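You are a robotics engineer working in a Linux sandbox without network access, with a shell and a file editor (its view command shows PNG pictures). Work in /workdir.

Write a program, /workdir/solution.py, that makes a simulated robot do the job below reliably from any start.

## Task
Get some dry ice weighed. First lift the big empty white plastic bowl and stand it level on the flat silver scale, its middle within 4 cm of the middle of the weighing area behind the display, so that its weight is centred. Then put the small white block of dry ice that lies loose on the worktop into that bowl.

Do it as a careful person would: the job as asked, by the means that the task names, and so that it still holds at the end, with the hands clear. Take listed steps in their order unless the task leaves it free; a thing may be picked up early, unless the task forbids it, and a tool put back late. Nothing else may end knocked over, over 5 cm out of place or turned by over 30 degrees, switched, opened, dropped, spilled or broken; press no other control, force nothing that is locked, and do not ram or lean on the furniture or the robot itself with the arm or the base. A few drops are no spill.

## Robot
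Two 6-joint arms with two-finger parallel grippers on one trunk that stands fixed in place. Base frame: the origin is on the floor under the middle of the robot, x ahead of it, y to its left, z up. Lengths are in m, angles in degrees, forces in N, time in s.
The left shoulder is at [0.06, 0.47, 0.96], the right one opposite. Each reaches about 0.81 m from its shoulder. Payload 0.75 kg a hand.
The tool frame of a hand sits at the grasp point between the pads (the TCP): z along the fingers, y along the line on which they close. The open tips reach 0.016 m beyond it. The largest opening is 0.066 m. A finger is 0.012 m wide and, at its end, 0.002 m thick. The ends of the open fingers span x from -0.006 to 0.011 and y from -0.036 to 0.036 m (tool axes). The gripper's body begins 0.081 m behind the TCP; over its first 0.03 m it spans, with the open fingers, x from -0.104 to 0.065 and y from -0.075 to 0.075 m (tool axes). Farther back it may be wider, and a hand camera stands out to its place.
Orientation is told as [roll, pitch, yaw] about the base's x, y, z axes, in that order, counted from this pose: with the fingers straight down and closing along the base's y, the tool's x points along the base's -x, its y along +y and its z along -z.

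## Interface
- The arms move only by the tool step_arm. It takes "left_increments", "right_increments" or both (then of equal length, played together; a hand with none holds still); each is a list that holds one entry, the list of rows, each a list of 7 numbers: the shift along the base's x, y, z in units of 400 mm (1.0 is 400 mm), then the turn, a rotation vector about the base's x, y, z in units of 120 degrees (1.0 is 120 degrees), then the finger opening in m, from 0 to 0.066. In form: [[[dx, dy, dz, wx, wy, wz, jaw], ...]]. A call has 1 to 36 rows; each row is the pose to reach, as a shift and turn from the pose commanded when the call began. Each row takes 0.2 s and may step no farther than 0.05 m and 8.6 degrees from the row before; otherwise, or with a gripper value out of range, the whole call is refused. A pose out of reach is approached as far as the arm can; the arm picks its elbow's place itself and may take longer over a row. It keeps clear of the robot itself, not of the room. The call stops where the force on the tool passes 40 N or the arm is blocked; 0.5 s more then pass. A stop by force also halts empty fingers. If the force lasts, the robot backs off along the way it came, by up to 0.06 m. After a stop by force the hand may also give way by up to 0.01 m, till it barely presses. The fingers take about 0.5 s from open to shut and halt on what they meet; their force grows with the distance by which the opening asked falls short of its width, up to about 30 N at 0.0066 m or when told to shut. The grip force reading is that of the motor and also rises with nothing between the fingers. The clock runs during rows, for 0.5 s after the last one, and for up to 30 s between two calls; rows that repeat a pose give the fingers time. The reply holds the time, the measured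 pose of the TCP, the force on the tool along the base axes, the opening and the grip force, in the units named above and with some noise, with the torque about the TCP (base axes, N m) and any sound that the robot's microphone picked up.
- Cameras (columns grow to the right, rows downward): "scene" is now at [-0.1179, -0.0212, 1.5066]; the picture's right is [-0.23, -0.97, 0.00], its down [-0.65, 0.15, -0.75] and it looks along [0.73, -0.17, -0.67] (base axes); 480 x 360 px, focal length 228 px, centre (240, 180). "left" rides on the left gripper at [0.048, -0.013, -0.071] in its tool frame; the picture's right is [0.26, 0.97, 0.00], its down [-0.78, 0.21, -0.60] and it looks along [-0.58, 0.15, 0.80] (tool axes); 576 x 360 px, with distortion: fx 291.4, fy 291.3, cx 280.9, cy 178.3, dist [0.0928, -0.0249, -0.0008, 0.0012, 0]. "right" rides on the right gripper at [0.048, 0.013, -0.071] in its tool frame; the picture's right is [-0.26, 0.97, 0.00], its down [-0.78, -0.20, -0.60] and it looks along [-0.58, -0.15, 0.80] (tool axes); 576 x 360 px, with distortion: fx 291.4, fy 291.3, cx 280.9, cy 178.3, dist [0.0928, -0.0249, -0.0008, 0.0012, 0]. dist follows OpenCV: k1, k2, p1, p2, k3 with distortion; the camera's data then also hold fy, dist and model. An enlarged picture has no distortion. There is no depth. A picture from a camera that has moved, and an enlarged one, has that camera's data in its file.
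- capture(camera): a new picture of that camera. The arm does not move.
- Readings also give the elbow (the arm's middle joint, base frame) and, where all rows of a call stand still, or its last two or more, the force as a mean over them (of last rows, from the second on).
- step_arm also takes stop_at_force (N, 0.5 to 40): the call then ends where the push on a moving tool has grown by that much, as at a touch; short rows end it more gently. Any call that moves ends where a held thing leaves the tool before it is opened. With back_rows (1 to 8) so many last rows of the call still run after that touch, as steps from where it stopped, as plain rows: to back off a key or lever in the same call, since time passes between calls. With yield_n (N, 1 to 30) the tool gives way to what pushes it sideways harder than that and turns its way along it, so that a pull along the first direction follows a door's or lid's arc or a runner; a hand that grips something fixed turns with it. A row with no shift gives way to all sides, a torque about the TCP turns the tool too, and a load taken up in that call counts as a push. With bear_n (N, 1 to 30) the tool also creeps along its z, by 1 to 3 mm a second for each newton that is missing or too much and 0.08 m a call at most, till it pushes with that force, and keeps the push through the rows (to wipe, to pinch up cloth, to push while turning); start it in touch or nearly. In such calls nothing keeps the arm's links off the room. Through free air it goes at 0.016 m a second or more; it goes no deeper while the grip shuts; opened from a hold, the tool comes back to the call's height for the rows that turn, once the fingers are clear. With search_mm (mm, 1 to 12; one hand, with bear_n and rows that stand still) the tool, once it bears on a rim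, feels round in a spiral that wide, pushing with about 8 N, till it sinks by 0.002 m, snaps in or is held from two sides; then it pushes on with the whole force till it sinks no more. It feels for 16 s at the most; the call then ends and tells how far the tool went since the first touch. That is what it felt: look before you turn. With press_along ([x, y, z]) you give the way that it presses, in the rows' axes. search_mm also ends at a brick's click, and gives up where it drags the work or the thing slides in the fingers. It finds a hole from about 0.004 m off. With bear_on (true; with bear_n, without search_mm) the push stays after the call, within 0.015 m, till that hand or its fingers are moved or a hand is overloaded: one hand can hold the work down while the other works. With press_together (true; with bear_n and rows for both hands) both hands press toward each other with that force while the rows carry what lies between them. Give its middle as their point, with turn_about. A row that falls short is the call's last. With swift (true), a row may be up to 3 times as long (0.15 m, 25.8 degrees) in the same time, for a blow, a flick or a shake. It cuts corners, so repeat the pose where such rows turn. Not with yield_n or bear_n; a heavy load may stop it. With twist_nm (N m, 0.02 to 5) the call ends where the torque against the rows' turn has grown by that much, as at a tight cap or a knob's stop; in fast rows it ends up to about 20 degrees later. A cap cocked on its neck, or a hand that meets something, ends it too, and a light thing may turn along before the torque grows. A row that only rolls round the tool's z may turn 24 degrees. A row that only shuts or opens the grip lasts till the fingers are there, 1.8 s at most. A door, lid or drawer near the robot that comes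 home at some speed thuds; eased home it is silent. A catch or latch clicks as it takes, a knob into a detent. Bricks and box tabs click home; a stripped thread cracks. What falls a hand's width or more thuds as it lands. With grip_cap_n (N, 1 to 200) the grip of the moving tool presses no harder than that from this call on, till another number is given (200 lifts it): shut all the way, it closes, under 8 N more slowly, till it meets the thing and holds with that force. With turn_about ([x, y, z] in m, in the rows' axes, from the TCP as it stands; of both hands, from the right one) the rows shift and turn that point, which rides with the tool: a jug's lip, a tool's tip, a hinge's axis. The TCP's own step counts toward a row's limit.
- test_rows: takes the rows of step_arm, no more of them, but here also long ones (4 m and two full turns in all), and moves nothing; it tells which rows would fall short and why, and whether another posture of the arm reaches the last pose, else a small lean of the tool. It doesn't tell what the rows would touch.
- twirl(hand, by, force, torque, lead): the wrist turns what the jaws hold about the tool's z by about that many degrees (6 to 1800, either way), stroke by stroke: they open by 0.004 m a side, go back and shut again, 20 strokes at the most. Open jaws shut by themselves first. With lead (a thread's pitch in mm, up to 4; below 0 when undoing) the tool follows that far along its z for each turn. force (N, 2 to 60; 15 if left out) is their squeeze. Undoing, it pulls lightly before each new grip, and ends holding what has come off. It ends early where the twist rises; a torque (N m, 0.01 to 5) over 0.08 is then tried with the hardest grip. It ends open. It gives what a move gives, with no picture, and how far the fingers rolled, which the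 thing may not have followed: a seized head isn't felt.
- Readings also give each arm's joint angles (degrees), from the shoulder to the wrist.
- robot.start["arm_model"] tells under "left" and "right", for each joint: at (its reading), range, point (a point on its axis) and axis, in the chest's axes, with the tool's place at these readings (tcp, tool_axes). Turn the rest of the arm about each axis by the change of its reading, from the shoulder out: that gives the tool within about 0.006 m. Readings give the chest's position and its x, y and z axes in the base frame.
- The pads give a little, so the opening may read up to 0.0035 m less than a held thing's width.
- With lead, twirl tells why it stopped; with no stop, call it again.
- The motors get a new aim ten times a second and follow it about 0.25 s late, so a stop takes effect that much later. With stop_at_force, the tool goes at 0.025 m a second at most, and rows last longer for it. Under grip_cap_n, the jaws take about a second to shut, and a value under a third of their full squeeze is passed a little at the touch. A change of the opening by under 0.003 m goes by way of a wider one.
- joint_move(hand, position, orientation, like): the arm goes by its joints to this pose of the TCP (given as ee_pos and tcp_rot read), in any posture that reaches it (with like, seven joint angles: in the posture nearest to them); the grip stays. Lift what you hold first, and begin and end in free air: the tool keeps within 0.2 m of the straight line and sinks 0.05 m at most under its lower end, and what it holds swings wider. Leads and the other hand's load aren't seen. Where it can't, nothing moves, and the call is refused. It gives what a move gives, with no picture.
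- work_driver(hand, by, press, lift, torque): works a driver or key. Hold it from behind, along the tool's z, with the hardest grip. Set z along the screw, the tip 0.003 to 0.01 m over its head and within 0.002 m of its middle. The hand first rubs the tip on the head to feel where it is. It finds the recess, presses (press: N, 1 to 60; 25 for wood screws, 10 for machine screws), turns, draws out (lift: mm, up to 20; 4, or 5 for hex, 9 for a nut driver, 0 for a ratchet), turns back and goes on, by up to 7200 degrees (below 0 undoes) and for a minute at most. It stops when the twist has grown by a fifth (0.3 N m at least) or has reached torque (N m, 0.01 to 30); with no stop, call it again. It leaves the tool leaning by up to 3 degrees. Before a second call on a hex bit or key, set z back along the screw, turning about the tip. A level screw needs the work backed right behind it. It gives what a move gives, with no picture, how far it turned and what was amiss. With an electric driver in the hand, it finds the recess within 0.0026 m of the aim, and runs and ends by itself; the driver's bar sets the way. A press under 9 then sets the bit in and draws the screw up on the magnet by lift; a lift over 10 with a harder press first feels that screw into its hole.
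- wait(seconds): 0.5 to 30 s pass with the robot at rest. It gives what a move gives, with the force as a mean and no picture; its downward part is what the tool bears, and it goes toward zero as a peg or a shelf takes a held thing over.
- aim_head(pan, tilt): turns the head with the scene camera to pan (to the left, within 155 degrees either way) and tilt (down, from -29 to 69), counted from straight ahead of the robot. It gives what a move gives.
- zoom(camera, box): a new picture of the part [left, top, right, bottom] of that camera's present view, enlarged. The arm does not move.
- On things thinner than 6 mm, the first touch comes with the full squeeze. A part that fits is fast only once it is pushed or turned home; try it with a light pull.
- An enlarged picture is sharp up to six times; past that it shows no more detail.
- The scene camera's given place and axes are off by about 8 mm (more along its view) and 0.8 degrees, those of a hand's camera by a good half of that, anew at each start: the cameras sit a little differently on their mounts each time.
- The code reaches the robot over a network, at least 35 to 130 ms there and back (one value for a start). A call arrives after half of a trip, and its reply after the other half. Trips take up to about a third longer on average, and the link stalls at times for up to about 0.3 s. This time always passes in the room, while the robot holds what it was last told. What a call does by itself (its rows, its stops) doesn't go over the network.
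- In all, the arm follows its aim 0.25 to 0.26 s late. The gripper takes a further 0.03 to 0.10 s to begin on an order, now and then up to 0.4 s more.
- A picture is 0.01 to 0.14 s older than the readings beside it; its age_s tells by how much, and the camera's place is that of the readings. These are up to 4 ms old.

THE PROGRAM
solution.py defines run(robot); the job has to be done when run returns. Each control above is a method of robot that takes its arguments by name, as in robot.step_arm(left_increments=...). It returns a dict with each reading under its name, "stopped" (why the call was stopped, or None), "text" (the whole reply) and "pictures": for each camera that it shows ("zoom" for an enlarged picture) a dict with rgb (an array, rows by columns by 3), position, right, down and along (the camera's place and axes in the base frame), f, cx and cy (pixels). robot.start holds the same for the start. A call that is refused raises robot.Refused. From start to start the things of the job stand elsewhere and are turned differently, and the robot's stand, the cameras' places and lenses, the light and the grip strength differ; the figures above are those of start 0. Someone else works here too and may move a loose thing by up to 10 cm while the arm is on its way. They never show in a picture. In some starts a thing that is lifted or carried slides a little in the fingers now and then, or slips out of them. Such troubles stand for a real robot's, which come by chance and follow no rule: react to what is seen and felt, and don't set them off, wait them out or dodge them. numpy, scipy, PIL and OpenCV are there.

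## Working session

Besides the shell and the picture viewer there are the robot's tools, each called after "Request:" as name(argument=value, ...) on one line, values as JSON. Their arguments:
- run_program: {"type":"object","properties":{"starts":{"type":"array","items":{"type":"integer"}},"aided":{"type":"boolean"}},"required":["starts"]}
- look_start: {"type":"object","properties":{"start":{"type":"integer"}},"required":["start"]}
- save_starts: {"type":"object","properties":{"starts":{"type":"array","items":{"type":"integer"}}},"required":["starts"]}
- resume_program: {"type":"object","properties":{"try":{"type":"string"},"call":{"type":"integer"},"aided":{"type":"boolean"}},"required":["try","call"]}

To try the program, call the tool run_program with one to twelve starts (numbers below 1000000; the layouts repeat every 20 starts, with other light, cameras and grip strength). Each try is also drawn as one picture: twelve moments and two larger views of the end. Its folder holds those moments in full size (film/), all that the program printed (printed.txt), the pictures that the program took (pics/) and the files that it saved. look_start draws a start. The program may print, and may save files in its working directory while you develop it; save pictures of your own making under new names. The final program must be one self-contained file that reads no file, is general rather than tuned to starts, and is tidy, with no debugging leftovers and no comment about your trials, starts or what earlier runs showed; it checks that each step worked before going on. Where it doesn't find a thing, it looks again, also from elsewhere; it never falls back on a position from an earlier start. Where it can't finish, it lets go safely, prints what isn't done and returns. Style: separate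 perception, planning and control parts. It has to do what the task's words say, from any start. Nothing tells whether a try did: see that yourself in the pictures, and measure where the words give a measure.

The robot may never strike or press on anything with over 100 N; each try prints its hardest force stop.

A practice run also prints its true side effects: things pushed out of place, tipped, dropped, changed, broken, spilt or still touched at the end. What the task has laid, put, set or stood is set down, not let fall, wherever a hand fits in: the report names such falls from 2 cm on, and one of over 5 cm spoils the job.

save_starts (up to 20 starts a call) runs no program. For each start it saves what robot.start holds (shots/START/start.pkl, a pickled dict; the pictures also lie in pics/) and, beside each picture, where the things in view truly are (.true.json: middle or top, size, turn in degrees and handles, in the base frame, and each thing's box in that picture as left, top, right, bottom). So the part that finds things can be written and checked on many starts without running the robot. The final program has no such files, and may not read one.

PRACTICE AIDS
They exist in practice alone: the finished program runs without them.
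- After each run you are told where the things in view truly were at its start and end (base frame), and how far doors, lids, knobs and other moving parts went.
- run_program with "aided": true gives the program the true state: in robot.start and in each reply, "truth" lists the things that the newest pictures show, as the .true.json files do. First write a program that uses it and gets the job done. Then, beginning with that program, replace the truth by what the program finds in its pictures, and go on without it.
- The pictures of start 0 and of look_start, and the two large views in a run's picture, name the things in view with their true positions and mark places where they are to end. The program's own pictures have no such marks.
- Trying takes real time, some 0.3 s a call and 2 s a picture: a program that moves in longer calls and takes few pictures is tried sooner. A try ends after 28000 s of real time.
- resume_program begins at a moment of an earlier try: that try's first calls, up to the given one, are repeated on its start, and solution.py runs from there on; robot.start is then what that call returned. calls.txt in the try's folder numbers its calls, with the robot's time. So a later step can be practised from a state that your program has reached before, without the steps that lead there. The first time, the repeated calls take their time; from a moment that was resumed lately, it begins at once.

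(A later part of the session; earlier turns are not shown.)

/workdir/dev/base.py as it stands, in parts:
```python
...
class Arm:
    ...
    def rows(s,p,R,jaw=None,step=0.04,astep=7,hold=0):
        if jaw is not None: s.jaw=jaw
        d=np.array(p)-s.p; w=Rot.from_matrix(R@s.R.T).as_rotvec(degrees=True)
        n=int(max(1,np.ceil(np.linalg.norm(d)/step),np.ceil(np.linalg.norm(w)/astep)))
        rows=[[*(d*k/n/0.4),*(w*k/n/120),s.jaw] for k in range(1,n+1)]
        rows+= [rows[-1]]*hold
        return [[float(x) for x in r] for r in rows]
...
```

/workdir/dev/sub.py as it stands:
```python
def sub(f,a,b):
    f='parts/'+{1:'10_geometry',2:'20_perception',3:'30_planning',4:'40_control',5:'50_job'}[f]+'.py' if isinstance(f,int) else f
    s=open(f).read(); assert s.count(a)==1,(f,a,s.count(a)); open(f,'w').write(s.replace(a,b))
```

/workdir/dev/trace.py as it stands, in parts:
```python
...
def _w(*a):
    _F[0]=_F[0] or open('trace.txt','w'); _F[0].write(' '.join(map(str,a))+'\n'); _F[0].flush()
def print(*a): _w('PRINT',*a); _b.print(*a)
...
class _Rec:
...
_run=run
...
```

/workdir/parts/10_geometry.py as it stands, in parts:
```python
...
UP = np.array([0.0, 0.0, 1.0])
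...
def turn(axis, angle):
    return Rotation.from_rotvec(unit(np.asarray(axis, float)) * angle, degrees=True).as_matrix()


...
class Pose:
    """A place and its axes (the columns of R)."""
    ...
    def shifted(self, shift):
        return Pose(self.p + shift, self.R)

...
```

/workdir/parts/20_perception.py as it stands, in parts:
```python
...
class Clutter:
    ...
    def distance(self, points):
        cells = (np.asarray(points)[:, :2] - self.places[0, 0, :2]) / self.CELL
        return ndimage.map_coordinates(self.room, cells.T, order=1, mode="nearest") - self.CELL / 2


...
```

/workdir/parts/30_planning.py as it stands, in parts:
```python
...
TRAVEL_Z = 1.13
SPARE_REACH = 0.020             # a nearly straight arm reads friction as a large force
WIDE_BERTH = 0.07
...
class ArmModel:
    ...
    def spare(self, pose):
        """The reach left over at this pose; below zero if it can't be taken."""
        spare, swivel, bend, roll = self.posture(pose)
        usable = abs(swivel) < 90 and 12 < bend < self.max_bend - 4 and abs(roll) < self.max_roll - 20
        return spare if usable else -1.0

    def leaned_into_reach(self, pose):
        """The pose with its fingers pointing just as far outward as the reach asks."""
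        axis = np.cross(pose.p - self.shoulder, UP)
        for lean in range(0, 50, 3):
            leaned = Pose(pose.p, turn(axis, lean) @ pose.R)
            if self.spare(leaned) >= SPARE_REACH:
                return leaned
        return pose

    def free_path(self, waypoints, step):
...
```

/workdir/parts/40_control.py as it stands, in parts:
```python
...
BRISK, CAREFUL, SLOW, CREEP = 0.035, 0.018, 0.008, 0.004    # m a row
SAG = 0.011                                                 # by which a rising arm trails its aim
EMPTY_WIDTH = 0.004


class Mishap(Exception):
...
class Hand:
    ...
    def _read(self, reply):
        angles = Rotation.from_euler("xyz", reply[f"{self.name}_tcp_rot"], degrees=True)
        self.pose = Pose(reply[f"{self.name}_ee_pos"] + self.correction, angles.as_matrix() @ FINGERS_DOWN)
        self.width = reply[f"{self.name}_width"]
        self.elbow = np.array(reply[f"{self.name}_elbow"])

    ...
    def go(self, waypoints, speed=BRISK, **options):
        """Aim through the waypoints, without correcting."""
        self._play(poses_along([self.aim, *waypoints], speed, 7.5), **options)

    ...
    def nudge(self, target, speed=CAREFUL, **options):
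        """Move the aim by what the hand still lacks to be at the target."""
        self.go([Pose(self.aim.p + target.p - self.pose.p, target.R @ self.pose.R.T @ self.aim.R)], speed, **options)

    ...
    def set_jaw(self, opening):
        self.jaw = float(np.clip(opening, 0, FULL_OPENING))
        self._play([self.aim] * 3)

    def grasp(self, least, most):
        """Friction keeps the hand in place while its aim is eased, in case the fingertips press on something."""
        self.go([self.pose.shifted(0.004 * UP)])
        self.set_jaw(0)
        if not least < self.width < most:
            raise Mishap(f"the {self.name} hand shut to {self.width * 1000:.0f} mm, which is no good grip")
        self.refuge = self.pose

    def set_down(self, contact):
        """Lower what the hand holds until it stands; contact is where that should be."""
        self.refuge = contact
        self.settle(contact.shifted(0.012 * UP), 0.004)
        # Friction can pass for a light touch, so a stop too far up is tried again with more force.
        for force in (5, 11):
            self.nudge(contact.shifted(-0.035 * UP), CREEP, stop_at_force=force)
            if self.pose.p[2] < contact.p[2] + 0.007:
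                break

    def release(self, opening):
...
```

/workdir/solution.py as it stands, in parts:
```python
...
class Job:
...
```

```bash
cd /workdir && python - <<'EOF'
import re,glob,numpy as np
np.set_printoptions(precision=1,suppress=True,linewidth=200)
for f in sorted(glob.glob('runs/011*/trace.txt')):
    R=[]
    for l in open(f):
        m=re.match(r'(\d+) (\w*) ([lr]) (\S+) (\[.*?\]) (\[.*?\]) F (\[.*?\]) w (\S+) (\S+)(.*)',l)
        if m: R.append((m[2],m[3],np.array(eval(m[5]))*1000,np.array(eval(m[7])),float(m[8]),'stopped' in m[10]))
    o=[]
    for i,r in enumerate(R):
        if r[0]=='grasp' and R[i-1][0]!='grasp': o.append(f"{r[1]} Fz {R[i-1][3][2]:.0f} relax {r[2]-R[i-1][2]} w {R[i+1][4]*1000:.0f}")
    sd=[f"{r[2][2]:.0f}/{r[3][2]:.0f}{'*'*r[5]}" for r in R if r[0]=='set_down']
    print(f[14:16],' | '.join(o),'maxF %.0f'%max(np.linalg.norm(r[3]) for r in R),' '.join(sd))
EOF
grep -h Landing runs/011*/trace.txt | awk 'NR%2==0' | cut -c20-90; sed -i 's/^SPARE_REACH = 0.020 /SPARE_REACH = 0.030 /' parts/30_planning.py; python dev/t12.py
```

```text
40 r Fz 7 relax [-5.3 -2.1 -3.9] w 12 | l Fz -3 relax [-0.3  2.2 -1.9] w 20 maxF 32 970/-6 966/-6* 963/-5* 964/8 958/5 954/-8* 957/-8*
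41 r Fz -4 relax [-3.9 -3.1 -3. ] w 11 | l Fz -1 relax [-0.1  0.4 -0.4] w 34 maxF 33 963/3 958/0 967/0 956/-1* 966/7 961/7 949/-7*
42 r Fz -0 relax [-3.9 -4.7 -2.9] w 12 | l Fz 4 relax [-0.9  1.8 -0.2] w 20 maxF 28 974/-5 969/-7* 960/-2* 956/5 942/-4*
43 r Fz 6 relax [-4.5 -4.5 -3.9] w 10 | l Fz 2 relax [-2.   1.4 -1.2] w 20 maxF 24 971/-5 968/-8* 963/-4* 966/4 957/-2*
44 r Fz 7 relax [-5.3 -3.8 -3.5] w 12 | l Fz -3 relax [-1.6  1.7 -0.3] w 20 maxF 32 972/-4 968/-6* 957/-5* 965/8 958/6 955/-7* 954/-7*
45 r Fz 5 relax [ 0.1  0.1 -0.8] w 11 | l Fz -3 relax [-2.3  0.2  3.2] w 20 maxF 34 971/-6 968/-6* 960/-6* 989/6 958/-5 964/-6 962/-8* 962/-7*
46 r Fz 1 relax [-5.4 -2.5 -3.3] w 12 | l Fz 4 relax [-0.8  1.2 -1.1] w 20 maxF 28 970/-4 966/-5* 961/-2* 962/2 958/6 951/-5*
47 r Fz 1 relax [-5.6 -1.7 -3.5] w 12 | l Fz 7 relax [-1.9  5.2  4.4] w 20 maxF 40 976/-2 973/-5* 960/-4* 958/8 957/-8* 957/-8*
48 r Fz 5 relax [-5.1 -3.1 -3. ] w 12 | l Fz 0 relax [ 0.3  1.6 -0.2] w 20 maxF 32 974/6 970/2 964/-5* 966/-4 962/-6 966/-8* 960/-4*
49 r Fz 7 relax [-5.2 -3.2 -4.3] w 11 | l Fz 2 relax [ 0.   3.2 -0.9] w 20 maxF 26 974/-6 970/-7* 952/-5* 955/6 946/-5*
50 l Fz -2 relax [-0.3  0.2 -3.3] w 34 | r Fz 7 relax [-4.9 -2.4 -2.1] w 12 | l Fz -3 relax [ 1.  -0.3  8. ] w 20 maxF 32 939/-1 925/-4* 975/-6 974/-5* 963/-6* 991/6 978/-6 974/-7 975/-7* 959/-5*
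51 l Fz 2 relax [-1.2  0.2 -0.4] w 20 | l Fz -2 relax [-2.2  0.7  3.5] w 11 | l Fz 0 relax [-2.8  1.1 -0.1] w 20 maxF 20 941/6 927/6 913/-4* 982/-1 976/-5 974/-5* 961/-6* 969/6 964/6 939/-3*
 Landing(P([433, 44, 947] yaw -87 tilt 173.7) yaw 60)
 Landing(P([394, 23, 946] yaw 123 tilt 169.5) yaw -35)
 Landing(P([354, 81, 941] yaw -130 tilt 180.0) yaw -20)
 Landing(P([351, 87, 949] yaw 126 tilt 169.5) yaw -25)
 Landing(P([403, -15, 945] yaw -89 tilt 166.0) yaw 40)
 Landing(P([435, 37, 949] yaw 17 tilt 171.2) yaw -60)
 Landing(P([451, -15, 946] yaw -86 tilt 159.0) yaw 80)
 Landing(P([427, -20, 948] yaw -22 tilt 160.8) yaw -100)
 Landing(P([371, -44, 949] yaw 119 tilt 169.5) yaw 40)
 Landing(P([381, 38, 942] yaw 125 tilt 173.0) yaw -40)
 Landing(P([424, 30, 950] yaw -19 tilt 164.2) yaw -120)
 Landing(P([481, 365, 921] yaw 165 tilt 145.0) yaw 0.0)
 Landing(P([354, 158, 948] yaw 125 tilt 171.6) yaw -40)
0 right 0>45 n7 minx -0.015 ease [-10.   0.] | way False left q0 p14 r0 cl 29 rel [-0.   0.9 26.2] cl 30 road z [36, 73, 113, 133, 133, 133, 137] minspare 39 2.3s
1 right 0>45 n7 minx -0.015 ease [-10.   0.] | way False left q1 p-35 r0 cl 26 rel [ 11.8 -13.4  26.9] cl 25 road z [35, 59, 79, 129, 139, 139, 139] minspare 35 1.9s
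2 right 0>60 n7 minx -0.015 ease [-10.   0.] | way False left q2 p0 r0 cl 31 rel [ 2.   2.3 22. ] cl 28 road z [36, 54, 100, 134, 134, 134, 133] minspare 52 2.1s
3 right 0>60 n7 minx -0.015 ease [-10.   0.] | way False left q0 p-35 r0 cl 26 rel [  8.7 -15.5  30. ] cl 26 road z [35, 49, 59, 89, 129, 139, 139, 141] minspare 64 2.0s
4 right 0>45 n7 minx -0.015 ease [-10.   0.] | way False left q0 p0 r0 cl 31 rel [-2.5  6.8 25.7] cl 14 road z [36, 54, 107, 134, 134, 136] minspare 31 2.0s
5 right 0>45 n7 minx -0.015 ease [-10.   0.] | way False left q3 p-21 r0 cl 29 rel [  8.5 -10.3  25.2] cl 16 road z [37, 53, 53, 100, 128, 133, 133, 136] minspare 34 1.9s
6 right 0>45 n7 minx -0.015 ease [-10.   0.] | way False left q0 p0 r0 cl 31 rel [-4.4  8.2 27. ] cl 10 road z [36, 54, 77, 124, 134, 134, 136, 138] minspare 32 1.8s
7 right 0>45 n7 minx -0.015 ease [-10.   0.] | way False left q2 p-7 r0 cl 31 rel [-7.8  6.9 28.8] cl 12 road z [37, 54, 64, 111, 134, 134, 139] minspare 35 1.8s
8 right 0>45 n7 minx -0.015 ease [-10.   0.] | way True left q1 p-21 r0 cl 22 rel [  0.6 119.9  21.2] cl 26 road z [37, 53, 53, 53, 53, 56, 56] minspare 32 1.0s
9 right 0>45 n7 minx -0.015 ease [-10.   0.] | way False left q2 p-7 r0 cl 31 rel [ 7.3 -9.8 23. ] cl 24 road z [37, 54, 74, 114, 134, 134, 134, 133] minspare 31 2.1s
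10 right 0>45 n7 minx -0.015 ease [-10.   0.] | way False left q2 p-49 r0 cl 16 rel [ 4.5 -8.2 31.1] cl 15 road z [47, 103, 133, 143, 143, 143] minspare 31 1.6s
11 left -30>-30 n7 minx -0.015 ease [-10.   0.] | way True left q0 p-28 r0 cl 26 rel [-20.2  80.   21.4] cl 27 road z [36, 52, 52, 52, 56, 56] minspare 137 1.1s
12 right 0>45 n7 minx -0.015 ease [-10.   0.] | way False left q2 p-21 r0 cl 29 rel [  5.8 -11.9  26.1] cl 16 road z [46, 72, 98, 123, 133, 133, 133, 133, 133, 137, 137] minspare 37 2.1s
13 right 0>45 n7 minx -0.015 ease [-10.   0.] | way False left q2 p0 r0 cl 31 rel [-5.  11.6 22. ] cl 25 road z [36, 54, 54, 107, 134, 134, 134] minspare 33 2.1s
14 right 0>45 n7 minx -0.015 ease [-10.   0.] | way False left q2 p28 r0 cl 27 rel [-0.3 -1.3 29. ] cl 26 road z [34, 77, 130, 140, 140, 140] minspare 33 2.2s
15 right 0>45 n7 minx -0.015 ease [-10.   0.] | way False left q2 p0 r0 cl 31 rel [ 1.6 -2.5 22. ] cl 28 road z [36, 64, 103, 134, 134, 134, 133] minspare 31 2.1s
16 right 0>45 n7 minx -0.015 ease [-10.   0.] | way False left q0 p-35 r0 cl 26 rel [-9.3  7.7 32.1] cl 25 road z [45, 95, 129, 139, 139, 139, 143] minspare 39 2.1s
17 right 0>45 n7 minx -0.015 ease [-10.   0.] | way False left q0 p0 r0 cl 31 rel [-5.3  4.9 25.7] cl 14 road z [36, 54, 54, 103, 134, 134, 134, 136] minspare 35 2.1s
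18 right 0>45 n7 minx -0.015 ease [-10.   0.] | way False left q2 p0 r0 cl 31 rel [-7.3 13.  23.3] cl 17 road z [36, 54, 54, 100, 128, 134, 134, 134] minspare 31 2.0s
19 right 0>45 n7 minx -0.015 ease [-10.   0.] | way False left q0 p0 r0 cl 31 rel [-5.1  5.3 25.6] cl 16 road z [36, 54, 80, 134, 134, 134, 136] minspare 30 2.0s
```

```bash
cd /workdir && cat > /tmp/e6.py <<'EOF'
import sys,re; sys.path.insert(0,'dev')
from sub import sub
sub(3,'''SPARE_REACH = 0.030             # a nearly straight arm reads friction as a large force
''','''SPARE_REACH = 0.020             # a nearly straight arm reads friction as a large force,
EASY_REACH = 0.036              # so more is kept where the hand is free to lean
''')
sub(3,"if self.spare(leaned) >= SPARE_REACH:","if self.spare(leaned) >= EASY_REACH:")
sub(3,'''        for lean in range(0, 50, 3):
            leaned = Pose(pose.p, turn(axis, lean) @ pose.R)
            if self.spare(leaned) >= EASY_REACH:
                return leaned
        return pose
''','''        leaned = [Pose(pose.p, turn(axis, lean) @ pose.R) for lean in range(0, 50, 3)]
        return next((pose for pose in leaned if self.spare(pose) >= EASY_REACH), None) or max(leaned, key=self.spare)
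''')
sub(4,'''        """Friction keeps the hand in place while its aim is eased, in case the fingertips press on something."""
        self.go([self.pose.shifted(0.004 * UP)])
        self.set_jaw(0)
''','''        if self.upward_force > PRESSING:    # Fingertips that press on something can't shut freely.
            self.go([self.aim.shifted((self.pose.p[2] + 0.004 - self.aim.p[2]) * UP)])
        self.set_jaw(0)
''')
sub(4,'''EMPTY_WIDTH = 0.004
''','''EMPTY_WIDTH = 0.004
PRESSING = 12.0                                             # N, more than the joints' friction
''')
sub(4,'''        self.elbow = np''','''        self.upward_force = reply[f"{self.name}_contact_force"][2]
        self.elbow = np''')
sub(4,'''        # Friction can pass for a light touch, so a stop too far up is tried again with more force.
        for force in (5, 11):
            self.nudge(contact.shifted(-0.035 * UP), CREEP, stop_at_force=force)
            if self.pose.p[2] < contact.p[2] + 0.007:
                break
''','''        # Friction can pass for a touch. After a stop too far up, it goes on with more force, and then by distance.
        for force in (5, 11):
            self.nudge(contact.shifted(-0.035 * UP), CREEP, stop_at_force=force)
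            if self.pose.p[2] < contact.p[2] + 0.006:
                return
        self.nudge(contact.shifted(-0.005 * UP), CREEP)
''')
EOF
python /tmp/e6.py; python dev/t12.py | cut -d'|' -f2
```

```text
 way False left q0 p14 r0 cl 29 rel [-0.   0.9 26.2] cl 30 road z [36, 73, 113, 133, 133, 133, 137] minspare 39 2.7s
 way False left q1 p-35 r0 cl 26 rel [ 11.8 -13.4  26.9] cl 25 road z [35, 59, 79, 129, 139, 139, 139] minspare 45 2.3s
 way False left q2 p0 r0 cl 31 rel [ 2.   2.3 22. ] cl 28 road z [36, 54, 100, 134, 134, 134, 133] minspare 52 2.5s
 way False left q0 p-35 r0 cl 26 rel [  8.7 -15.5  30. ] cl 26 road z [35, 49, 59, 89, 129, 139, 139, 141] minspare 64 2.4s
 way False left q0 p0 r0 cl 31 rel [-2.5  6.8 25.7] cl 14 road z [36, 54, 107, 134, 134, 136] minspare 38 2.4s
 way False left q3 p-21 r0 cl 29 rel [  8.5 -10.3  25.2] cl 16 road z [37, 53, 53, 100, 128, 133, 133, 136] minspare 41 2.3s
 way False left q0 p0 r0 cl 31 rel [-4.4  8.2 27. ] cl 10 road z [36, 54, 77, 124, 134, 134, 136, 138] minspare 37 2.2s
 way False left q2 p-7 r0 cl 31 rel [-7.8  6.9 28.8] cl 12 road z [37, 54, 64, 111, 134, 134, 139] minspare 37 2.1s
 way True left q1 p-21 r0 cl 22 rel [  0.6 119.9  21.2] cl 26 road z [37, 53, 53, 53, 53, 56, 56] minspare 40 1.2s
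 way False left q2 p-7 r0 cl 31 rel [ 7.3 -9.8 23. ] cl 24 road z [37, 54, 74, 124, 134, 134, 134] minspare 41 2.8s
 way False left q2 p-49 r0 cl 16 rel [ 11.  -15.7  31.1] cl 22 road z [47, 103, 133, 143, 143, 143] minspare 39 1.9s
 way True left q0 p-28 r0 cl 26 rel [-20.2  80.   21.4] cl 27 road z [36, 52, 52, 52, 56, 56] minspare 137 1.2s
 way False left q2 p-21 r0 cl 29 rel [  5.8 -11.9  26.1] cl 16 road z [46, 72, 98, 123, 133, 133, 133, 133, 133, 137, 137] minspare 37 2.5s
 way False left q2 p0 r0 cl 31 rel [-5.  11.6 22. ] cl 25 road z [36, 54, 54, 107, 134, 134, 134] minspare 39 2.6s
 way False left q2 p28 r0 cl 27 rel [-0.3 -1.3 29. ] cl 26 road z [34, 77, 130, 140, 140, 140] minspare 43 2.5s
 way False left q2 p0 r0 cl 31 rel [ 1.6 -2.5 22. ] cl 28 road z [36, 64, 103, 134, 134, 134, 133] minspare 41 2.5s
 way False left q0 p-35 r0 cl 26 rel [  7.9 -16.   30. ] cl 27 road z [48, 102, 134, 139, 139, 141] minspare 43 2.4s
 way False left q0 p0 r0 cl 31 rel [-5.3  4.9 25.7] cl 14 road z [36, 54, 54, 103, 134, 144, 144, 136] minspare 42 2.5s
 way False left q2 p0 r0 cl 31 rel [-7.3 13.  23.3] cl 17 road z [36, 54, 54, 100, 128, 134, 134, 134] minspare 37 2.5s
 way False left q0 p0 r0 cl 31 rel [-5.1  5.3 25.6] cl 16 road z [36, 54, 80, 134, 134, 134, 136] minspare 38 2.4s
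```

```bash
cd /workdir && cat > dev/moves.py <<'EOF'
import re,glob,sys,numpy as np
for f in sorted(glob.glob(sys.argv[1]+'/trace.txt')):
    t=open(f).read(); o=[]
    for n in('_find_loose_ice','_find_scale'):
        P=[np.array(eval(m)) for m in re.findall(n+r' P\((\[.*?\])',t)]
        o.append([int(np.linalg.norm((b-a)[:2])) for a,b in zip(P,P[1:])])
    W=re.findall(r'^\d+ (\w*) ([lr]) .* w (\S+) (\S+)',t,re.M)
    jumps=[f"{a[0]}:{float(a[2])*1000:.1f}>{float(b[2])*1000:.1f}" for a,b in zip(W,W[1:]) if a[1]==b[1] and float(a[3])>10 and b[0]!='release' and abs(float(a[2])-float(b[2]))>.0012]
    print(f[5:-10],o,jumps,re.findall('PRINT Looking again, since (.{0,40})',t),end=' | ')
EOF
python dev/moves.py 'runs/0[01][0189]_*'
```

```text
008_start20 [[1], [1, 0]] [':13.2>11.8'] ['the left arm stopped: out of reach.'] | 008_start28 [[123, 0], [0, 1, 1]] [':13.0>14.8', ':14.8>19.4'] [] | 009_start21 [[0, 4, 5, 6, 4, 5, 5, 1, 2, 1, 3, 3, 1], [1, 0, 0, 0, 0, 0, 0, 0, 0, 0, 0, 0, 0]] [] ['the left arm stopped: out of reach.', 'the left arm stopped: out of reach.', 'the left arm stopped: out of reach.', 'the left arm stopped: out of reach.', 'the left arm stopped: out of reach.', 'the left arm stopped: out of reach.', 'the left arm stopped: out of reach.', 'the left arm stopped: out of reach.', 'the left arm stopped: out of reach.', 'the left arm stopped: out of reach.', 'the left arm stopped: out of reach.', 'the left arm stopped: out of reach.', 'the left arm stopped: out of reach.'] | 009_start22 [[0], [1, 0]] [] [] | 009_start23 [[0], [1, 1]] [] [] | 009_start24 [[0], [1, 0]] [] [] | 009_start25 [[0], [1, 0]] [] ["the bowl isn't seen in the hand."] | 009_start26 [[0, 0, 1, 1, 0, 0, 0, 0, 0, 0, 0, 1, 1], [9, 9, 1, 0, 0, 9, 8, 3, 2, 2, 2, 2, 2]] [] ["the dry ice isn't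 where it was.", "the dry ice isn't where it was.", "the dry ice isn't where it was.", "the dry ice isn't where it was.", "the dry ice isn't where it was.", "the dry ice isn't where it was.", "the dry ice isn't where it was.", "the dry ice isn't where it was.", "the dry ice isn't where it was.", "the dry ice isn't where it was.", "the dry ice isn't where it was.", "the dry ice isn't where it was.", "the dry ice isn't where it was."] | 009_start27 [[0, 0], [1, 11, 1]] [] ["the bowl isn't seen in the hand."] | 009_start29 [[4], [7, 0]] [] [] | 009_start30 [[0, 0, 121, 0, 3, 3, 2], [1, 0, 1, 0, 0, 1, 1]] [] ["the dry ice isn't where it was.", "the dry ice isn't where it was.", 'the left arm stopped: stopped in row 22 ', 'the left arm stopped: out of reach.', 'the left arm stopped: out of reach.', 'the left arm stopped: stopped in row 1 (', 'the left arm stopped: stopped in row 28 ', 'the left arm stopped: stopped in row 25 ', 'the left arm stopped: out of reach.', 'the left arm stopped: stopped in row 2 (', 'the left arm stopped: stopped in row 26 ', 'the left arm stopped: out of reach.'] | 009_start31 [[90, 0], [0, 1, 0]] [] [] | 010_start21 [[0], [1, 0]] [] [] | 010_start26 [[1], [1, 1]] [] [] | 010_start30 [[], [0, 1]] [] [] | 010_start32 [[0, 0, 1], [0, 1, 2, 1]] [] ["the bowl isn't where it was.", "the bowl isn't seen in the hand."] | 010_start33 [[0], [1, 0]] [] [] | 010_start34 [[0], [0, 0]] [] [] | 010_start35 [[1], [2, 1]] [] [] | 010_start36 [[0], [0, 0]] [] [] | 010_start37 [[0, 1, 0, 1], [0, 1, 1, 0, 5]] [] ['the left arm stopped: stopped in row 1 (', 'the left arm stopped: stopped in row 1 (', 'the left arm stopped: stopped in row 1 ('] | 010_start38 [[0], [1, 0]] [] [] | 010_start39 [[0], [7, 7]] [':12.2>17.6'] [] | 011_start40 [[0], [1, 1]] ['grasp:12.3>16.9']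 [] | 011_start41 [[0], [1, 0]] [] [] | 011_start42 [[0], [0, 1]] [] [] | 011_start43 [[0], [1, 1]] [] [] | 011_start44 [[0], [2, 1]] [] [] | 011_start45 [[0], [2, 0]] [] [] | 011_start46 [[0], [0, 1]] ['grasp:12.2>18.5'] [] | 011_start47 [[0], [1, 0]] [] ['the left arm stopped: stopped in row 2 ('] | 011_start48 [[], [5, 1]] [] [] | 011_start49 [[0], [1, 0]] [] [] | 011_start50 [[115, 0], [0, 1, 0]] [] [] | 011_start51 [[86, 0], [0, 7, 0]] [] [] | 
```

```bash
cd /workdir && cat > dev/inject.py <<'EOF'

# ---- fault injection (development only) ----
import os as _os, re as _re
_MODES=__MODES__
class _Inj:
    """Opens the jaw once while a thing is carried."""
    def __init__(s,r,mode): s.r=r; s.start=r.start; s.Refused=r.Refused; s.mode=mode; s.done=False; s.pos={}; s.grip=None; s.hold=None
    def __getattr__(s,n): return getattr(s.r,n)
    def step_arm(s,**kw):
        h='left' if 'left_increments' in kw else 'right'; rows=kw[h+'_increments'][0]; hand=_JOB[0].hands[h]
        kind,dist=s.mode[:2]
        what=_WHAT[0]
        if not s.done and hand.holds_something and kind==what:
            if s.grip is None: s.grip=hand.pose.p
            for j,r in enumerate(rows):
                if np.linalg.norm(hand.aim.p+np.array(r[:3])*.4-s.grip)>dist and len(kw)==1:
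                    s.done=True; _w('INJECT drop',kind,'row',j)
                    a=hand.aim; new=[list(x) for x in rows[:j+1]]
                    op=list(rows[j]); op[6]=.05; new+=[op]*3
                    if kind=='bowl':
                        for k in (1,2,3): up=list(op); up[:3]=(np.array(op[:3])-.012*k*hand.pose.z/.4).tolist(); new.append(up)
                    sh=list(new[-1]); sh[6]=0; new+=[sh]*3
                    o=s.r.step_arm(**{h+'_increments':[new[:36]]}); o['stopped']='injected: the held thing left the tool'
                    return o
        return s.r.step_arm(**kw)
_JOB=[None]; _WHAT=['']
_init=Job.__init__
def _i(self,robot): _JOB[0]=self; _init(self,robot)
Job.__init__=_i
def _tagged(n,what):
    f=getattr(Job,n)
    def g(self,*a,**k):
        _WHAT[0]=what if k.get('into_bowl',True) else 'park'
        m=_MODE[0]
        if m[0]=='stale '+_WHAT[0] and not _MODE[1]:
            _MODE[1]=True; sc=self.scene; setattr(sc,what,getattr(sc,what).shifted(np.array([m[1],m[2],0]))); _w('INJECT stale',m)
        return f(self,*a,**k)
    setattr(Job,n,g)
_tagged('move_bowl','bowl'); _tagged('move_ice','ice')
_MODE=[None,False]
def run(robot):
    T={t['name']:t for t in robot.start['truth']}; b=T['cooling bowl']['centre']
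    m=_re.search(r'start(\d+)',_os.getcwd()); k=int(m[1]) if m else int(robot.start['pictures']['scene']['rgb'].sum())
    _MODE[0]=_MODES[k%len(_MODES)]; print('mode',_MODE[0],_os.getcwd())
    try: _run(_Inj(_Rec(robot),_MODE[0]))
    except Exception: print(_tb.format_exc())
    finally: _pk.dump(_LOG,open('log.pkl','wb'))
EOF
cat > dev/binj.sh <<'EOF'
#!/bin/sh
cd /workdir; cat parts/[1-5]0_* dev/trace.py > solution.py; sed "s/__MODES__/$1/" dev/inject.py >> solution.py; python -c "import solution"
EOF
chmod +x dev/binj.sh; dev/binj.sh "[('bowl',.05),('bowl',.10),('bowl',.14),('bowl',.19),('ice',.06),('ice',.16)]"
```

```text
(no output)
```

Request:
run_program(starts=[60,61,62,63,64,65], aided=true)

```text
start 60: the program ran to its end; ended at 121 s after 99 calls; force stops 0; side effects: none; picture: runs/012_start60/film.png
truly, at the start (base frame, m): cooling bowl middle [0.458, -0.231, 0.935], turned -90.0 degrees; digital scale pan top [0.401, 0.028, 0.919], turned 0.0 degrees; dry ice lump middle [0.364, 0.224, 0.911], turned 33.0 degrees; heat dial middle [0.508, -0.234, 1.134], turned to 0.0 degrees (shut 0.0, open 270.0); glass stopper middle [0.451, -0.383, 1.042], turned -102.0 degrees; hotplate power switch middle [0.578, -0.155, 1.101], turned to -11.0 degrees (shut -11.0, open 11.0); glass stopper middle [0.554, -0.048, 1.075], turned 110.0 degrees; left hotplate cord middle [0.469, -0.133, 0.891]; side-arm flask middle [0.472, -0.407, 0.978], turned -102.0 degrees; digital scale middle [0.401, 0.01, 0.91], turned 0.0 degrees; left hotplate stirrer middle [0.63, -0.236, 1.124], turned -83.0 degrees; round flask middle [0.553, -0.042, 0.994], turned 110.0 degrees; pink jack knob middle [0.606, -0.238, 0.991], turned to -0.9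 degrees (shut 0.0, open 360.0); cork ring middle [0.443, -0.411, 0.915], turned -90.0 degrees; jack crossbar middle [0.617, -0.236, 0.991], slid to -0.0 (shut -0.2, open 0.2); glass stopper middle [0.437, -0.507, 1.004], turned -156.0 degrees
truly, at the end (base frame, m): cooling bowl middle [0.401, 0.038, 0.955], turned -36.0 degrees; digital scale pan top [0.401, 0.028, 0.919], turned 0.0 degrees; dry ice lump middle [0.397, 0.042, 0.934], turned 109.0 degrees; glass stopper middle [0.451, -0.383, 1.042], turned -102.0 degrees; joint clip middle [0.447, -0.383, 1.039], turned -102.0 degrees; glass stopper middle [0.437, -0.507, 1.004], turned -156.0 degrees; side-arm flask middle [0.472, -0.407, 0.978], turned -102.0 degrees; side-arm flask middle [0.448, -0.523, 0.947], turned -156.0 degrees; stir dial middle [0.516, -0.301, 1.134], turned to 0.0 degrees (shut 0.0, open 270.0); cork ring middle [0.443, -0.411, 0.915], turned -90.0 degrees; cork ring middle [0.419, -0.544, 0.915], turned -90.0 degrees; flask stopcock middle [0.466, -0.501, 0.937], turned to 0.0 degrees (shut 0.0, open 90.0); heat dial middle [0.52, -0.595, 1.08], turned to 0.0 degrees (shut 0.0, open 270.0); heat dial middle [0.508, -0.234, 1.134], turned to 0.0 degrees (shut 0.0, open 270.0); flask stopcock middle [0.509, -0.425, 0.948], turned to 0.0 degrees (shut 0.0, open 90.0); stir dial middle [0.518, -0.663, 1.08], turned to 0.0 degrees (shut 0.0, open 270.0)
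truly, parts that move: heat dial turns from 0 (shut) to 270 (open) degrees: 0 at the start, 0 to 0 on the way, 0 at the end; hotplate power switch turns from -11 (shut) to 11 (open) degrees: -11 at the start, -11 to -11 on the way, -11 at the end; pink jack knob turns from 0 (shut) to 360 (open) degrees: -0.9 at the start, -0.9 to -0.9 on the way, -0.9 at the end; jack crossbar slides from -200 (shut) to 200 (open) mm: -0 at the start, -0 to -0 on the way, -0 at the end; flask stopcock turns from 0 (shut) to 90 (open) degrees: 0 at the start, 0 to 0 on the way, 0 at the end; heat dial turns from 0 (shut) to 270 (open) degrees: 0 at the start, 0 to 0 on the way, 0 at the end; heat dial turns from 0 (shut) to 270 (open) degrees: 0 at the start, 0 to 0 on the way, 0 at the end; nitrogen valve turns from 0 (shut) to 180 (open) degrees: 0 at the start, 0 to 0 on the way, 0 at the end
mode ('bowl', 0.05) /workdir/runs/012_start60
Looking again, since the right arm stopped: injected: the held thing left the tool.
Done: the bowl stands centred on the scale, with the dry ice in it.

start 61: the program ran to its end; ended at 120 s after 98 calls; force stops 0; side effects: none; picture: runs/012_start61/film.png
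truly, at the start (base frame, m): cooling bowl middle [0.458, -0.231, 0.935], turned -90.0 degrees; digital scale pan top [0.401, 0.028, 0.919], turned 0.0 degrees; dry ice lump middle [0.544, 0.219, 0.911], turned -113.0 degrees; heat dial middle [0.508, -0.234, 1.134], turned to 0.0 degrees (shut 0.0, open 270.0); glass stopper middle [0.451, -0.383, 1.042], turned -102.0 degrees; joint clip middle [0.447, -0.383, 1.039], turned -102.0 degrees; hotplate power switch middle [0.578, -0.155, 1.101], turned to -11.0 degrees (shut -11.0, open 11.0); glass stopper middle [0.554, -0.048, 1.075], turned 110.0 degrees; joint clip middle [0.558, -0.046, 1.071], turned 110.0 degrees; left hotplate cord middle [0.469, -0.133, 0.891]; digital scale middle [0.401, 0.01, 0.91], turned 0.0 degrees; side-arm flask middle [0.472, -0.407, 0.978], turned -102.0 degrees; left hotplate stirrer middle [0.63, -0.236, 1.124], turned -83.0 degrees; round flask middle [0.553, -0.042, 0.994], turned 110.0 degrees; pink jack knob middle [0.606, -0.238, 0.991], turned to -0.9 degrees (shut 0.0, open 360.0); cork ring middle [0.443, -0.411, 0.915], turned -90.0 degrees
truly, at the end (base frame, m): cooling bowl middle [0.397, 0.031, 0.955], turned -81.0 degrees; digital scale pan top [0.401, 0.028, 0.919], turned 0.0 degrees; dry ice lump middle [0.409, 0.023, 0.934], turned -129.0 degrees; glass stopper middle [0.451, -0.383, 1.042], turned -102.0 degrees; joint clip middle [0.447, -0.383, 1.039], turned -102.0 degrees; glass stopper middle [0.437, -0.507, 1.004], turned -156.0 degrees; side-arm flask middle [0.472, -0.407, 0.978], turned -102.0 degrees; side-arm flask middle [0.448, -0.523, 0.947], turned -156.0 degrees; stir dial middle [0.516, -0.301, 1.134], turned to 0.0 degrees (shut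 0.0, open 270.0); cork ring middle [0.443, -0.411, 0.915], turned -90.0 degrees; cork ring middle [0.419, -0.544, 0.915], turned -90.0 degrees; flask stopcock middle [0.466, -0.501, 0.937], turned to 0.0 degrees (shut 0.0, open 90.0); heat dial middle [0.508, -0.234, 1.134], turned to 0.0 degrees (shut 0.0, open 270.0); heat dial middle [0.52, -0.595, 1.08], turned to 0.0 degrees (shut 0.0, open 270.0); flask stopcock middle [0.509, -0.425, 0.948], turned to 0.0 degrees (shut 0.0, open 90.0); stir dial middle [0.518, -0.663, 1.08], turned to 0.0 degrees (shut 0.0, open 270.0)
truly, parts that move: heat dial turns from 0 (shut) to 270 (open) degrees: 0 at the start, 0 to 0 on the way, 0 at the end; hotplate power switch turns from -11 (shut) to 11 (open) degrees: -11 at the start, -11 to -11 on the way, -11 at the end; pink jack knob turns from 0 (shut) to 360 (open) degrees: -0.9 at the start, -0.9 to -0.9 on the way, -0.9 at the end; flask stopcock turns from 0 (shut) to 90 (open) degrees: 0 at the start, 0 to 0 on the way, 0 at the end; heat dial turns from 0 (shut) to 270 (open) degrees: 0 at the start, 0 to 0 on the way, 0 at the end; heat dial turns from 0 (shut) to 270 (open) degrees: 0 at the start, 0 to 0 on the way, 0 at the end; nitrogen valve turns from 0 (shut) to 180 (open) degrees: 0 at the start, 0 to 0 on the way, 0 at the end; gold jack knob turns from 0 (shut) to 360 (open) degrees: -0.9 at the start, -0.9 to -0.9 on the way, -0.9 at the end
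mode ('bowl', 0.1) /workdir/runs/012_start61
Looking again, since the right hand lost its hold.
Done: the bowl stands centred on the scale, with the dry ice in it.

start 62: the program ran to its end; ended at 120 s after 98 calls; force stops 0; side effects: none; picture: runs/012_start62/film.png
truly, at the start (base frame, m): cooling bowl middle [0.408, -0.181, 0.935], turned -90.0 degrees; digital scale pan top [0.351, 0.078, 0.919], turned 0.0 degrees; dry ice lump middle [0.389, 0.285, 0.911], turned -111.0 degrees; heat dial middle [0.458, -0.184, 1.134], turned to 0.0 degrees (shut 0.0, open 270.0); digital scale middle [0.351, 0.06, 0.91], turned 0.0 degrees; glass stopper middle [0.504, 0.002, 1.075], turned 110.0 degrees; joint clip middle [0.508, 0.004, 1.071], turned 110.0 degrees; glass stopper middle [0.401, -0.333, 1.042], turned -102.0 degrees; hotplate power switch middle [0.528, -0.105, 1.101], turned to -11.0 degrees (shut -11.0, open 11.0); joint clip middle [0.397, -0.333, 1.039], turned -102.0 degrees; round flask middle [0.503, 0.008, 0.994], turned 110.0 degrees; left hotplate cord middle [0.419, -0.083, 0.891]; left hotplate stirrer middle [0.58, -0.186, 1.124], turned -83.0 degrees; side-arm flask middle [0.422, -0.357, 0.978], turned -102.0 degrees; pink jack knob middle [0.556, -0.188, 0.991], turned to -0.9 degrees (shut 0.0, open 360.0); cork ring middle [0.503, 0.01, 0.915], turned -90.0 degrees
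truly, at the end (base frame, m): cooling bowl middle [0.325, 0.074, 0.955], turned -69.0 degrees; digital scale pan top [0.352, 0.078, 0.919], turned 0.0 degrees; dry ice lump middle [0.321, 0.077, 0.935], turned -134.0 degrees; glass stopper middle [0.387, -0.457, 1.004], turned -156.0 degrees; glass stopper middle [0.401, -0.333, 1.042], turned -102.0 degrees; joint clip middle [0.397, -0.333, 1.039], turned -102.0 degrees; side-arm flask middle [0.398, -0.473, 0.947], turned -156.0 degrees; heat dial middle [0.47, -0.545, 1.08], turned to 0.0 degrees (shut 0.0, open 270.0); side-arm flask middle [0.422, -0.357, 0.978], turned -102.0 degrees; cork ring middle [0.369, -0.494, 0.915], turned -90.0 degrees; flask stopcock middle [0.416, -0.451, 0.937], turned to 0.0 degrees (shut 0.0, open 90.0); stir dial middle [0.466, -0.251, 1.134], turned to 0.0 degrees (shut 0.0, open 270.0); stir dial middle [0.468, -0.613, 1.08], turned to 0.0 degrees (shut 0.0, open 270.0); cork ring middle [0.393, -0.361, 0.915], turned -90.0 degrees; flask stopcock middle [0.459, -0.375, 0.948], turned to 0.0 degrees (shut 0.0, open 90.0); heat dial middle [0.458, -0.184, 1.134], turned to 0.0 degrees (shut 0.0, open 270.0)
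truly, parts that move: heat dial turns from 0 (shut) to 270 (open) degrees: 0 at the start, 0 to 0 on the way, 0 at the end; hotplate power switch turns from -11 (shut) to 11 (open) degrees: -11 at the start, -11 to -11 on the way, -11 at the end; pink jack knob turns from 0 (shut) to 360 (open) degrees: -0.9 at the start, -0.9 to -0.9 on the way, -0.9 at the end; jack crossbar slides from -200 (shut) to 200 (open) mm: -0 at the start, -0 to -0 on the way, -0 at the end; heat dial turns from 0 (shut) to 270 (open) degrees: 0 at the start, 0 to 0 on the way, 0 at the end; flask stopcock turns from 0 (shut) to 90 (open) degrees: 0 at the start, 0 to 0 on the way, 0 at the end; heat dial turns from 0 (shut) to 270 (open) degrees: 0 at the start, 0 to 0 on the way, 0 at the end; gold jack knob turns from 0 (shut) to 360 (open) degrees: -0.9 at the start, -0.9 to -0.9 on the way, -0.9 at the end
mode ('bowl', 0.14) /workdir/runs/012_start62
Looking again, since the right arm stopped: injected: the held thing left the tool.
Done: the bowl stands centred on the scale, with the dry ice in it.

start 63: the program ran to its end; ended at 150 s after 117 calls; force stops 0; side effects: none; picture: runs/012_start63/film.png
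truly, at the start (base frame, m): cooling bowl middle [0.408, -0.181, 0.935], turned -90.0 degrees; digital scale pan top [0.351, 0.078, 0.919], turned 0.0 degrees; dry ice lump middle [0.503, 0.296, 0.911], turned -29.0 degrees; heat dial middle [0.458, -0.184, 1.134], turned to 0.0 degrees (shut 0.0, open 270.0); hotplate power switch middle [0.528, -0.105, 1.101], turned to -11.0 degrees (shut -11.0, open 11.0); digital scale middle [0.351, 0.06, 0.91], turned 0.0 degrees; glass stopper middle [0.504, 0.002, 1.075], turned 110.0 degrees; joint clip middle [0.508, 0.004, 1.071], turned 110.0 degrees; glass stopper middle [0.401, -0.333, 1.042], turned -102.0 degrees; joint clip middle [0.397, -0.333, 1.039], turned -102.0 degrees; digital scale tare button middle [0.406, -0.026, 0.919], slid to -0.0 (shut 0.0, open 0.002); left hotplate cord middle [0.419, -0.083, 0.891]; round flask middle [0.503, 0.008, 0.994], turned 110.0 degrees; left hotplate stirrer middle [0.58, -0.186, 1.124], turned -83.0 degrees; side-arm flask middle [0.422, -0.357, 0.978], turned -102.0 degrees; pink jack knob middle [0.556, -0.188, 0.991], turned to -0.9 degrees (shut 0.0, open 360.0)
truly, at the end (base frame, m): cooling bowl middle [0.344, 0.084, 0.955], turned -59.0 degrees; digital scale pan top [0.351, 0.078, 0.919], turned 0.0 degrees; dry ice lump middle [0.335, 0.072, 0.934], turned -61.0 degrees; glass stopper middle [0.387, -0.457, 1.004], turned -156.0 degrees; glass stopper middle [0.401, -0.333, 1.042], turned -102.0 degrees; joint clip middle [0.397, -0.333, 1.039], turned -102.0 degrees; side-arm flask middle [0.398, -0.473, 0.947], turned -156.0 degrees; side-arm flask middle [0.422, -0.357, 0.978], turned -102.0 degrees; heat dial middle [0.47, -0.545, 1.08], turned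 to 0.0 degrees (shut 0.0, open 270.0); cork ring middle [0.369, -0.494, 0.915], turned -90.0 degrees; flask stopcock middle [0.416, -0.451, 0.937], turned to 0.0 degrees (shut 0.0, open 90.0); stir dial middle [0.466, -0.251, 1.134], turned to 0.0 degrees (shut 0.0, open 270.0); stir dial middle [0.468, -0.613, 1.08], turned to 0.0 degrees (shut 0.0, open 270.0); cork ring middle [0.393, -0.361, 0.915], turned -90.0 degrees; flask stopcock middle [0.459, -0.375, 0.948], turned to 0.0 degrees (shut 0.0, open 90.0); heat dial middle [0.458, -0.184, 1.134], turned to 0.0 degrees (shut 0.0, open 270.0)
truly, parts that move: heat dial turns from 0 (shut) to 270 (open) degrees: 0 at the start, 0 to 0 on the way, 0 at the end; hotplate power switch turns from -11 (shut) to 11 (open) degrees: -11 at the start, -11 to -11 on the way, -11 at the end; digital scale tare button slides from 0 (shut) to 2 (open) mm: -0 at the start, -0 to -0 on the way, -0 at the end; pink jack knob turns from 0 (shut) to 360 (open) degrees: -0.9 at the start, -0.9 to -0.9 on the way, -0.9 at the end; heat dial turns from 0 (shut) to 270 (open) degrees: 0 at the start, 0 to 0 on the way, 0 at the end; flask stopcock turns from 0 (shut) to 90 (open) degrees: 0 at the start, 0 to 0 on the way, 0 at the end; stir dial turns from 0 (shut) to 270 (open) degrees: 0 at the start, 0 to 0 on the way, 0 at the end; heat dial turns from 0 (shut) to 270 (open) degrees: 0 at the start, 0 to 0 on the way, 0 at the end
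mode ('bowl', 0.19) /workdir/runs/012_start63
Looking again, since the right arm stopped: injected: the held thing left the tool.
Looking again, since the hand's camera doesn't find the bowl.
Looking again, since the hand's camera doesn't find the bowl.
Done: the bowl stands centred on the scale, with the dry ice in it.

start 64: the program ran to its end; ended at 113 s after 86 calls; force stops 0; side effects: none; picture: runs/012_start64/film.png
truly, at the start (base frame, m): cooling bowl middle [0.458, -0.281, 0.935], turned -90.0 degrees; digital scale pan top [0.401, -0.022, 0.919], turned 0.0 degrees; dry ice lump middle [0.432, 0.177, 0.911], turned 50.0 degrees; glass stopper middle [0.554, -0.097, 1.075], turned 110.0 degrees; joint clip middle [0.558, -0.096, 1.071], turned 110.0 degrees; digital scale tare button middle [0.456, -0.126, 0.919], slid to -0.0 (shut 0.0, open 0.002); glass stopper middle [0.451, -0.433, 1.042], turned -102.0 degrees; joint clip middle [0.447, -0.433, 1.039], turned -102.0 degrees; digital scale middle [0.401, -0.04, 0.91], turned 0.0 degrees; left hotplate cord middle [0.469, -0.183, 0.891]; round flask middle [0.553, -0.092, 0.994], turned 110.0 degrees; left hotplate stirrer middle [0.63, -0.286, 1.124], turned -83.0 degrees; side-arm flask middle [0.472, -0.457, 0.978], turned -102.0 degrees; pink jack knob middle [0.606, -0.287, 0.991], turned to -0.9 degrees (shut 0.0, open 360.0); cork ring middle [0.553, -0.09, 0.915], turned -90.0 degrees; jack crossbar middle [0.617, -0.286, 0.991], slid to -0.0 (shut -0.2, open 0.2)
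truly, at the end (base frame, m): cooling bowl middle [0.386, -0.018, 0.955], turned -44.0 degrees; digital scale pan top [0.401, -0.022, 0.919], turned 0.0 degrees; dry ice lump middle [0.387, -0.021, 0.934], turned -23.0 degrees; glass stopper middle [0.451, -0.433, 1.042], turned -102.0 degrees; joint clip middle [0.447, -0.433, 1.039], turned -102.0 degrees; glass stopper middle [0.437, -0.557, 1.004], turned -156.0 degrees; stir dial middle [0.516, -0.351, 1.134], turned to 0.0 degrees (shut 0.0, open 270.0); side-arm flask middle [0.472, -0.457, 0.978], turned -102.0 degrees; heat dial middle [0.508, -0.284, 1.134], turned to 0.0 degrees (shut 0.0, open 270.0); side-arm flask middle [0.448, -0.573, 0.947], turned -156.0 degrees; cork ring middle [0.443, -0.46, 0.915], turned -90.0 degrees; flask stopcock middle [0.466, -0.551, 0.937], turned to 0.0 degrees (shut 0.0, open 90.0); cork ring middle [0.419, -0.594, 0.915], turned -90.0 degrees; flask stopcock middle [0.51, -0.475, 0.948], turned to 0.0 degrees (shut 0.0, open 90.0); heat dial middle [0.52, -0.645, 1.08], turned to 0.0 degrees (shut 0.0, open 270.0); nitrogen valve middle [0.257, 0.41, 0.752], turned to 0.0 degrees (shut 0.0, open 180.0)
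truly, parts that move: digital scale tare button slides from 0 (shut) to 2 (open) mm: -0 at the start, -0 to -0 on the way, -0 at the end; pink jack knob turns from 0 (shut) to 360 (open) degrees: -0.9 at the start, -0.9 to -0.9 on the way, -0.9 at the end; jack crossbar slides from -200 (shut) to 200 (open) mm: -0 at the start, -0 to -0 on the way, -0 at the end; flask stopcock turns from 0 (shut) to 90 (open) degrees: 0 at the start, 0 to 0 on the way, 0 at the end; stir dial turns from 0 (shut) to 270 (open) degrees: 0 at the start, 0 to 0 on the way, 0 at the end; nitrogen valve turns from 0 (shut) to 180 (open) degrees: 0 at the start, 0 to 0 on the way, 0 at the end; hotplate power switch turns from -11 (shut) to 11 (open) degrees: -11 at the start, -11 to -11 on the way, -11 at the end; water valve turns from 0 (shut) to 180 (open) degrees: 0 at the start, 0 to 0 on the way, 0 at the end
mode ('ice', 0.06) /workdir/runs/012_start64
Looking again, since the left hand lost its hold.
Done: the bowl stands centred on the scale, with the dry ice in it.

start 65: the program ran to its end; ended at 166 s after 105 calls; force stops 0; side effects: none; picture: runs/012_start65/film.png
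truly, at the start (base frame, m): cooling bowl middle [0.508, -0.231, 0.935], turned -90.0 degrees; digital scale pan top [0.451, 0.028, 0.919], turned 0.0 degrees; dry ice lump middle [0.585, 0.273, 0.911], turned 76.0 degrees; digital scale middle [0.451, 0.01, 0.91], turned 0.0 degrees; heat dial middle [0.558, -0.234, 1.134], turned to 0.0 degrees (shut 0.0, open 270.0); digital scale tare button middle [0.506, -0.076, 0.919], slid to -0.0 (shut 0.0, open 0.002); glass stopper middle [0.604, -0.048, 1.075], turned 110.0 degrees; joint clip middle [0.608, -0.046, 1.071], turned 110.0 degrees; left hotplate cord middle [0.519, -0.133, 0.891]; left hotplate plug middle [0.318, -0.045, 0.786], turned -90.0 degrees; glass stopper middle [0.501, -0.383, 1.042], turned -102.0 degrees; round flask middle [0.603, -0.042, 0.994], turned 110.0 degrees; cork ring middle [0.603, -0.04, 0.915], turned -90.0 degrees; side-arm flask middle [0.522, -0.407, 0.978], turned -102.0 degrees; left hotplate stirrer middle [0.68, -0.236, 1.124], turned -83.0 degrees; pink jack knob middle [0.656, -0.238, 0.991], turned to -0.9 degrees (shut 0.0, open 360.0)
truly, at the end (base frame, m): cooling bowl middle [0.442, 0.031, 0.955], turned -47.0 degrees; digital scale pan top [0.451, 0.028, 0.919], turned 0.0 degrees; dry ice lump middle [0.446, 0.026, 0.934], turned 32.0 degrees; glass stopper middle [0.501, -0.383, 1.042], turned -102.0 degrees; joint clip middle [0.497, -0.383, 1.039], turned -102.0 degrees; glass stopper middle [0.487, -0.507, 1.004], turned -156.0 degrees; side-arm flask middle [0.522, -0.407, 0.978], turned -102.0 degrees; side-arm flask middle [0.498, -0.523, 0.947], turned -156.0 degrees; stir dial middle [0.566, -0.301, 1.134], turned to 0.0 degrees (shut 0.0, open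 270.0); cork ring middle [0.469, -0.544, 0.915], turned -90.0 degrees; cork ring middle [0.493, -0.411, 0.915], turned -90.0 degrees; flask stopcock middle [0.516, -0.501, 0.937], turned to 0.0 degrees (shut 0.0, open 90.0); heat dial middle [0.558, -0.234, 1.134], turned to 0.0 degrees (shut 0.0, open 270.0); heat dial middle [0.57, -0.595, 1.08], turned to 0.0 degrees (shut 0.0, open 270.0); flask stopcock middle [0.559, -0.425, 0.948], turned to 0.0 degrees (shut 0.0, open 90.0); stir dial middle [0.568, -0.663, 1.08], turned to 0.0 degrees (shut 0.0, open 270.0)
truly, parts that move: heat dial turns from 0 (shut) to 270 (open) degrees: 0 at the start, 0 to 0 on the way, 0 at the end; digital scale tare button slides from 0 (shut) to 2 (open) mm: -0 at the start, -0 to -0 on the way, -0 at the end; pink jack knob turns from 0 (shut) to 360 (open) degrees: -0.9 at the start, -0.9 to -0.9 on the way, -0.9 at the end; nitrogen valve turns from 0 (shut) to 180 (open) degrees: 0 at the start, 0 to 0 on the way, 0 at the end; flask stopcock turns from 0 (shut) to 90 (open) degrees: 0 at the start, 0 to 0 on the way, 0 at the end; heat dial turns from 0 (shut) to 270 (open) degrees: 0 at the start, 0 to 0 on the way, 0 at the end; heat dial turns from 0 (shut) to 270 (open) degrees: 0 at the start, 0 to 0 on the way, 0 at the end; stir dial turns from 0 (shut) to 270 (open) degrees: 0 at the start, 0 to 0 on the way, 0 at the end
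mode ('ice', 0.16) /workdir/runs/012_start65
Looking again, since the left hand lost its hold.
Looking again, since the dry ice isn't where it was.
Done: the bowl stands centred on the scale, with the dry ice in it.
```

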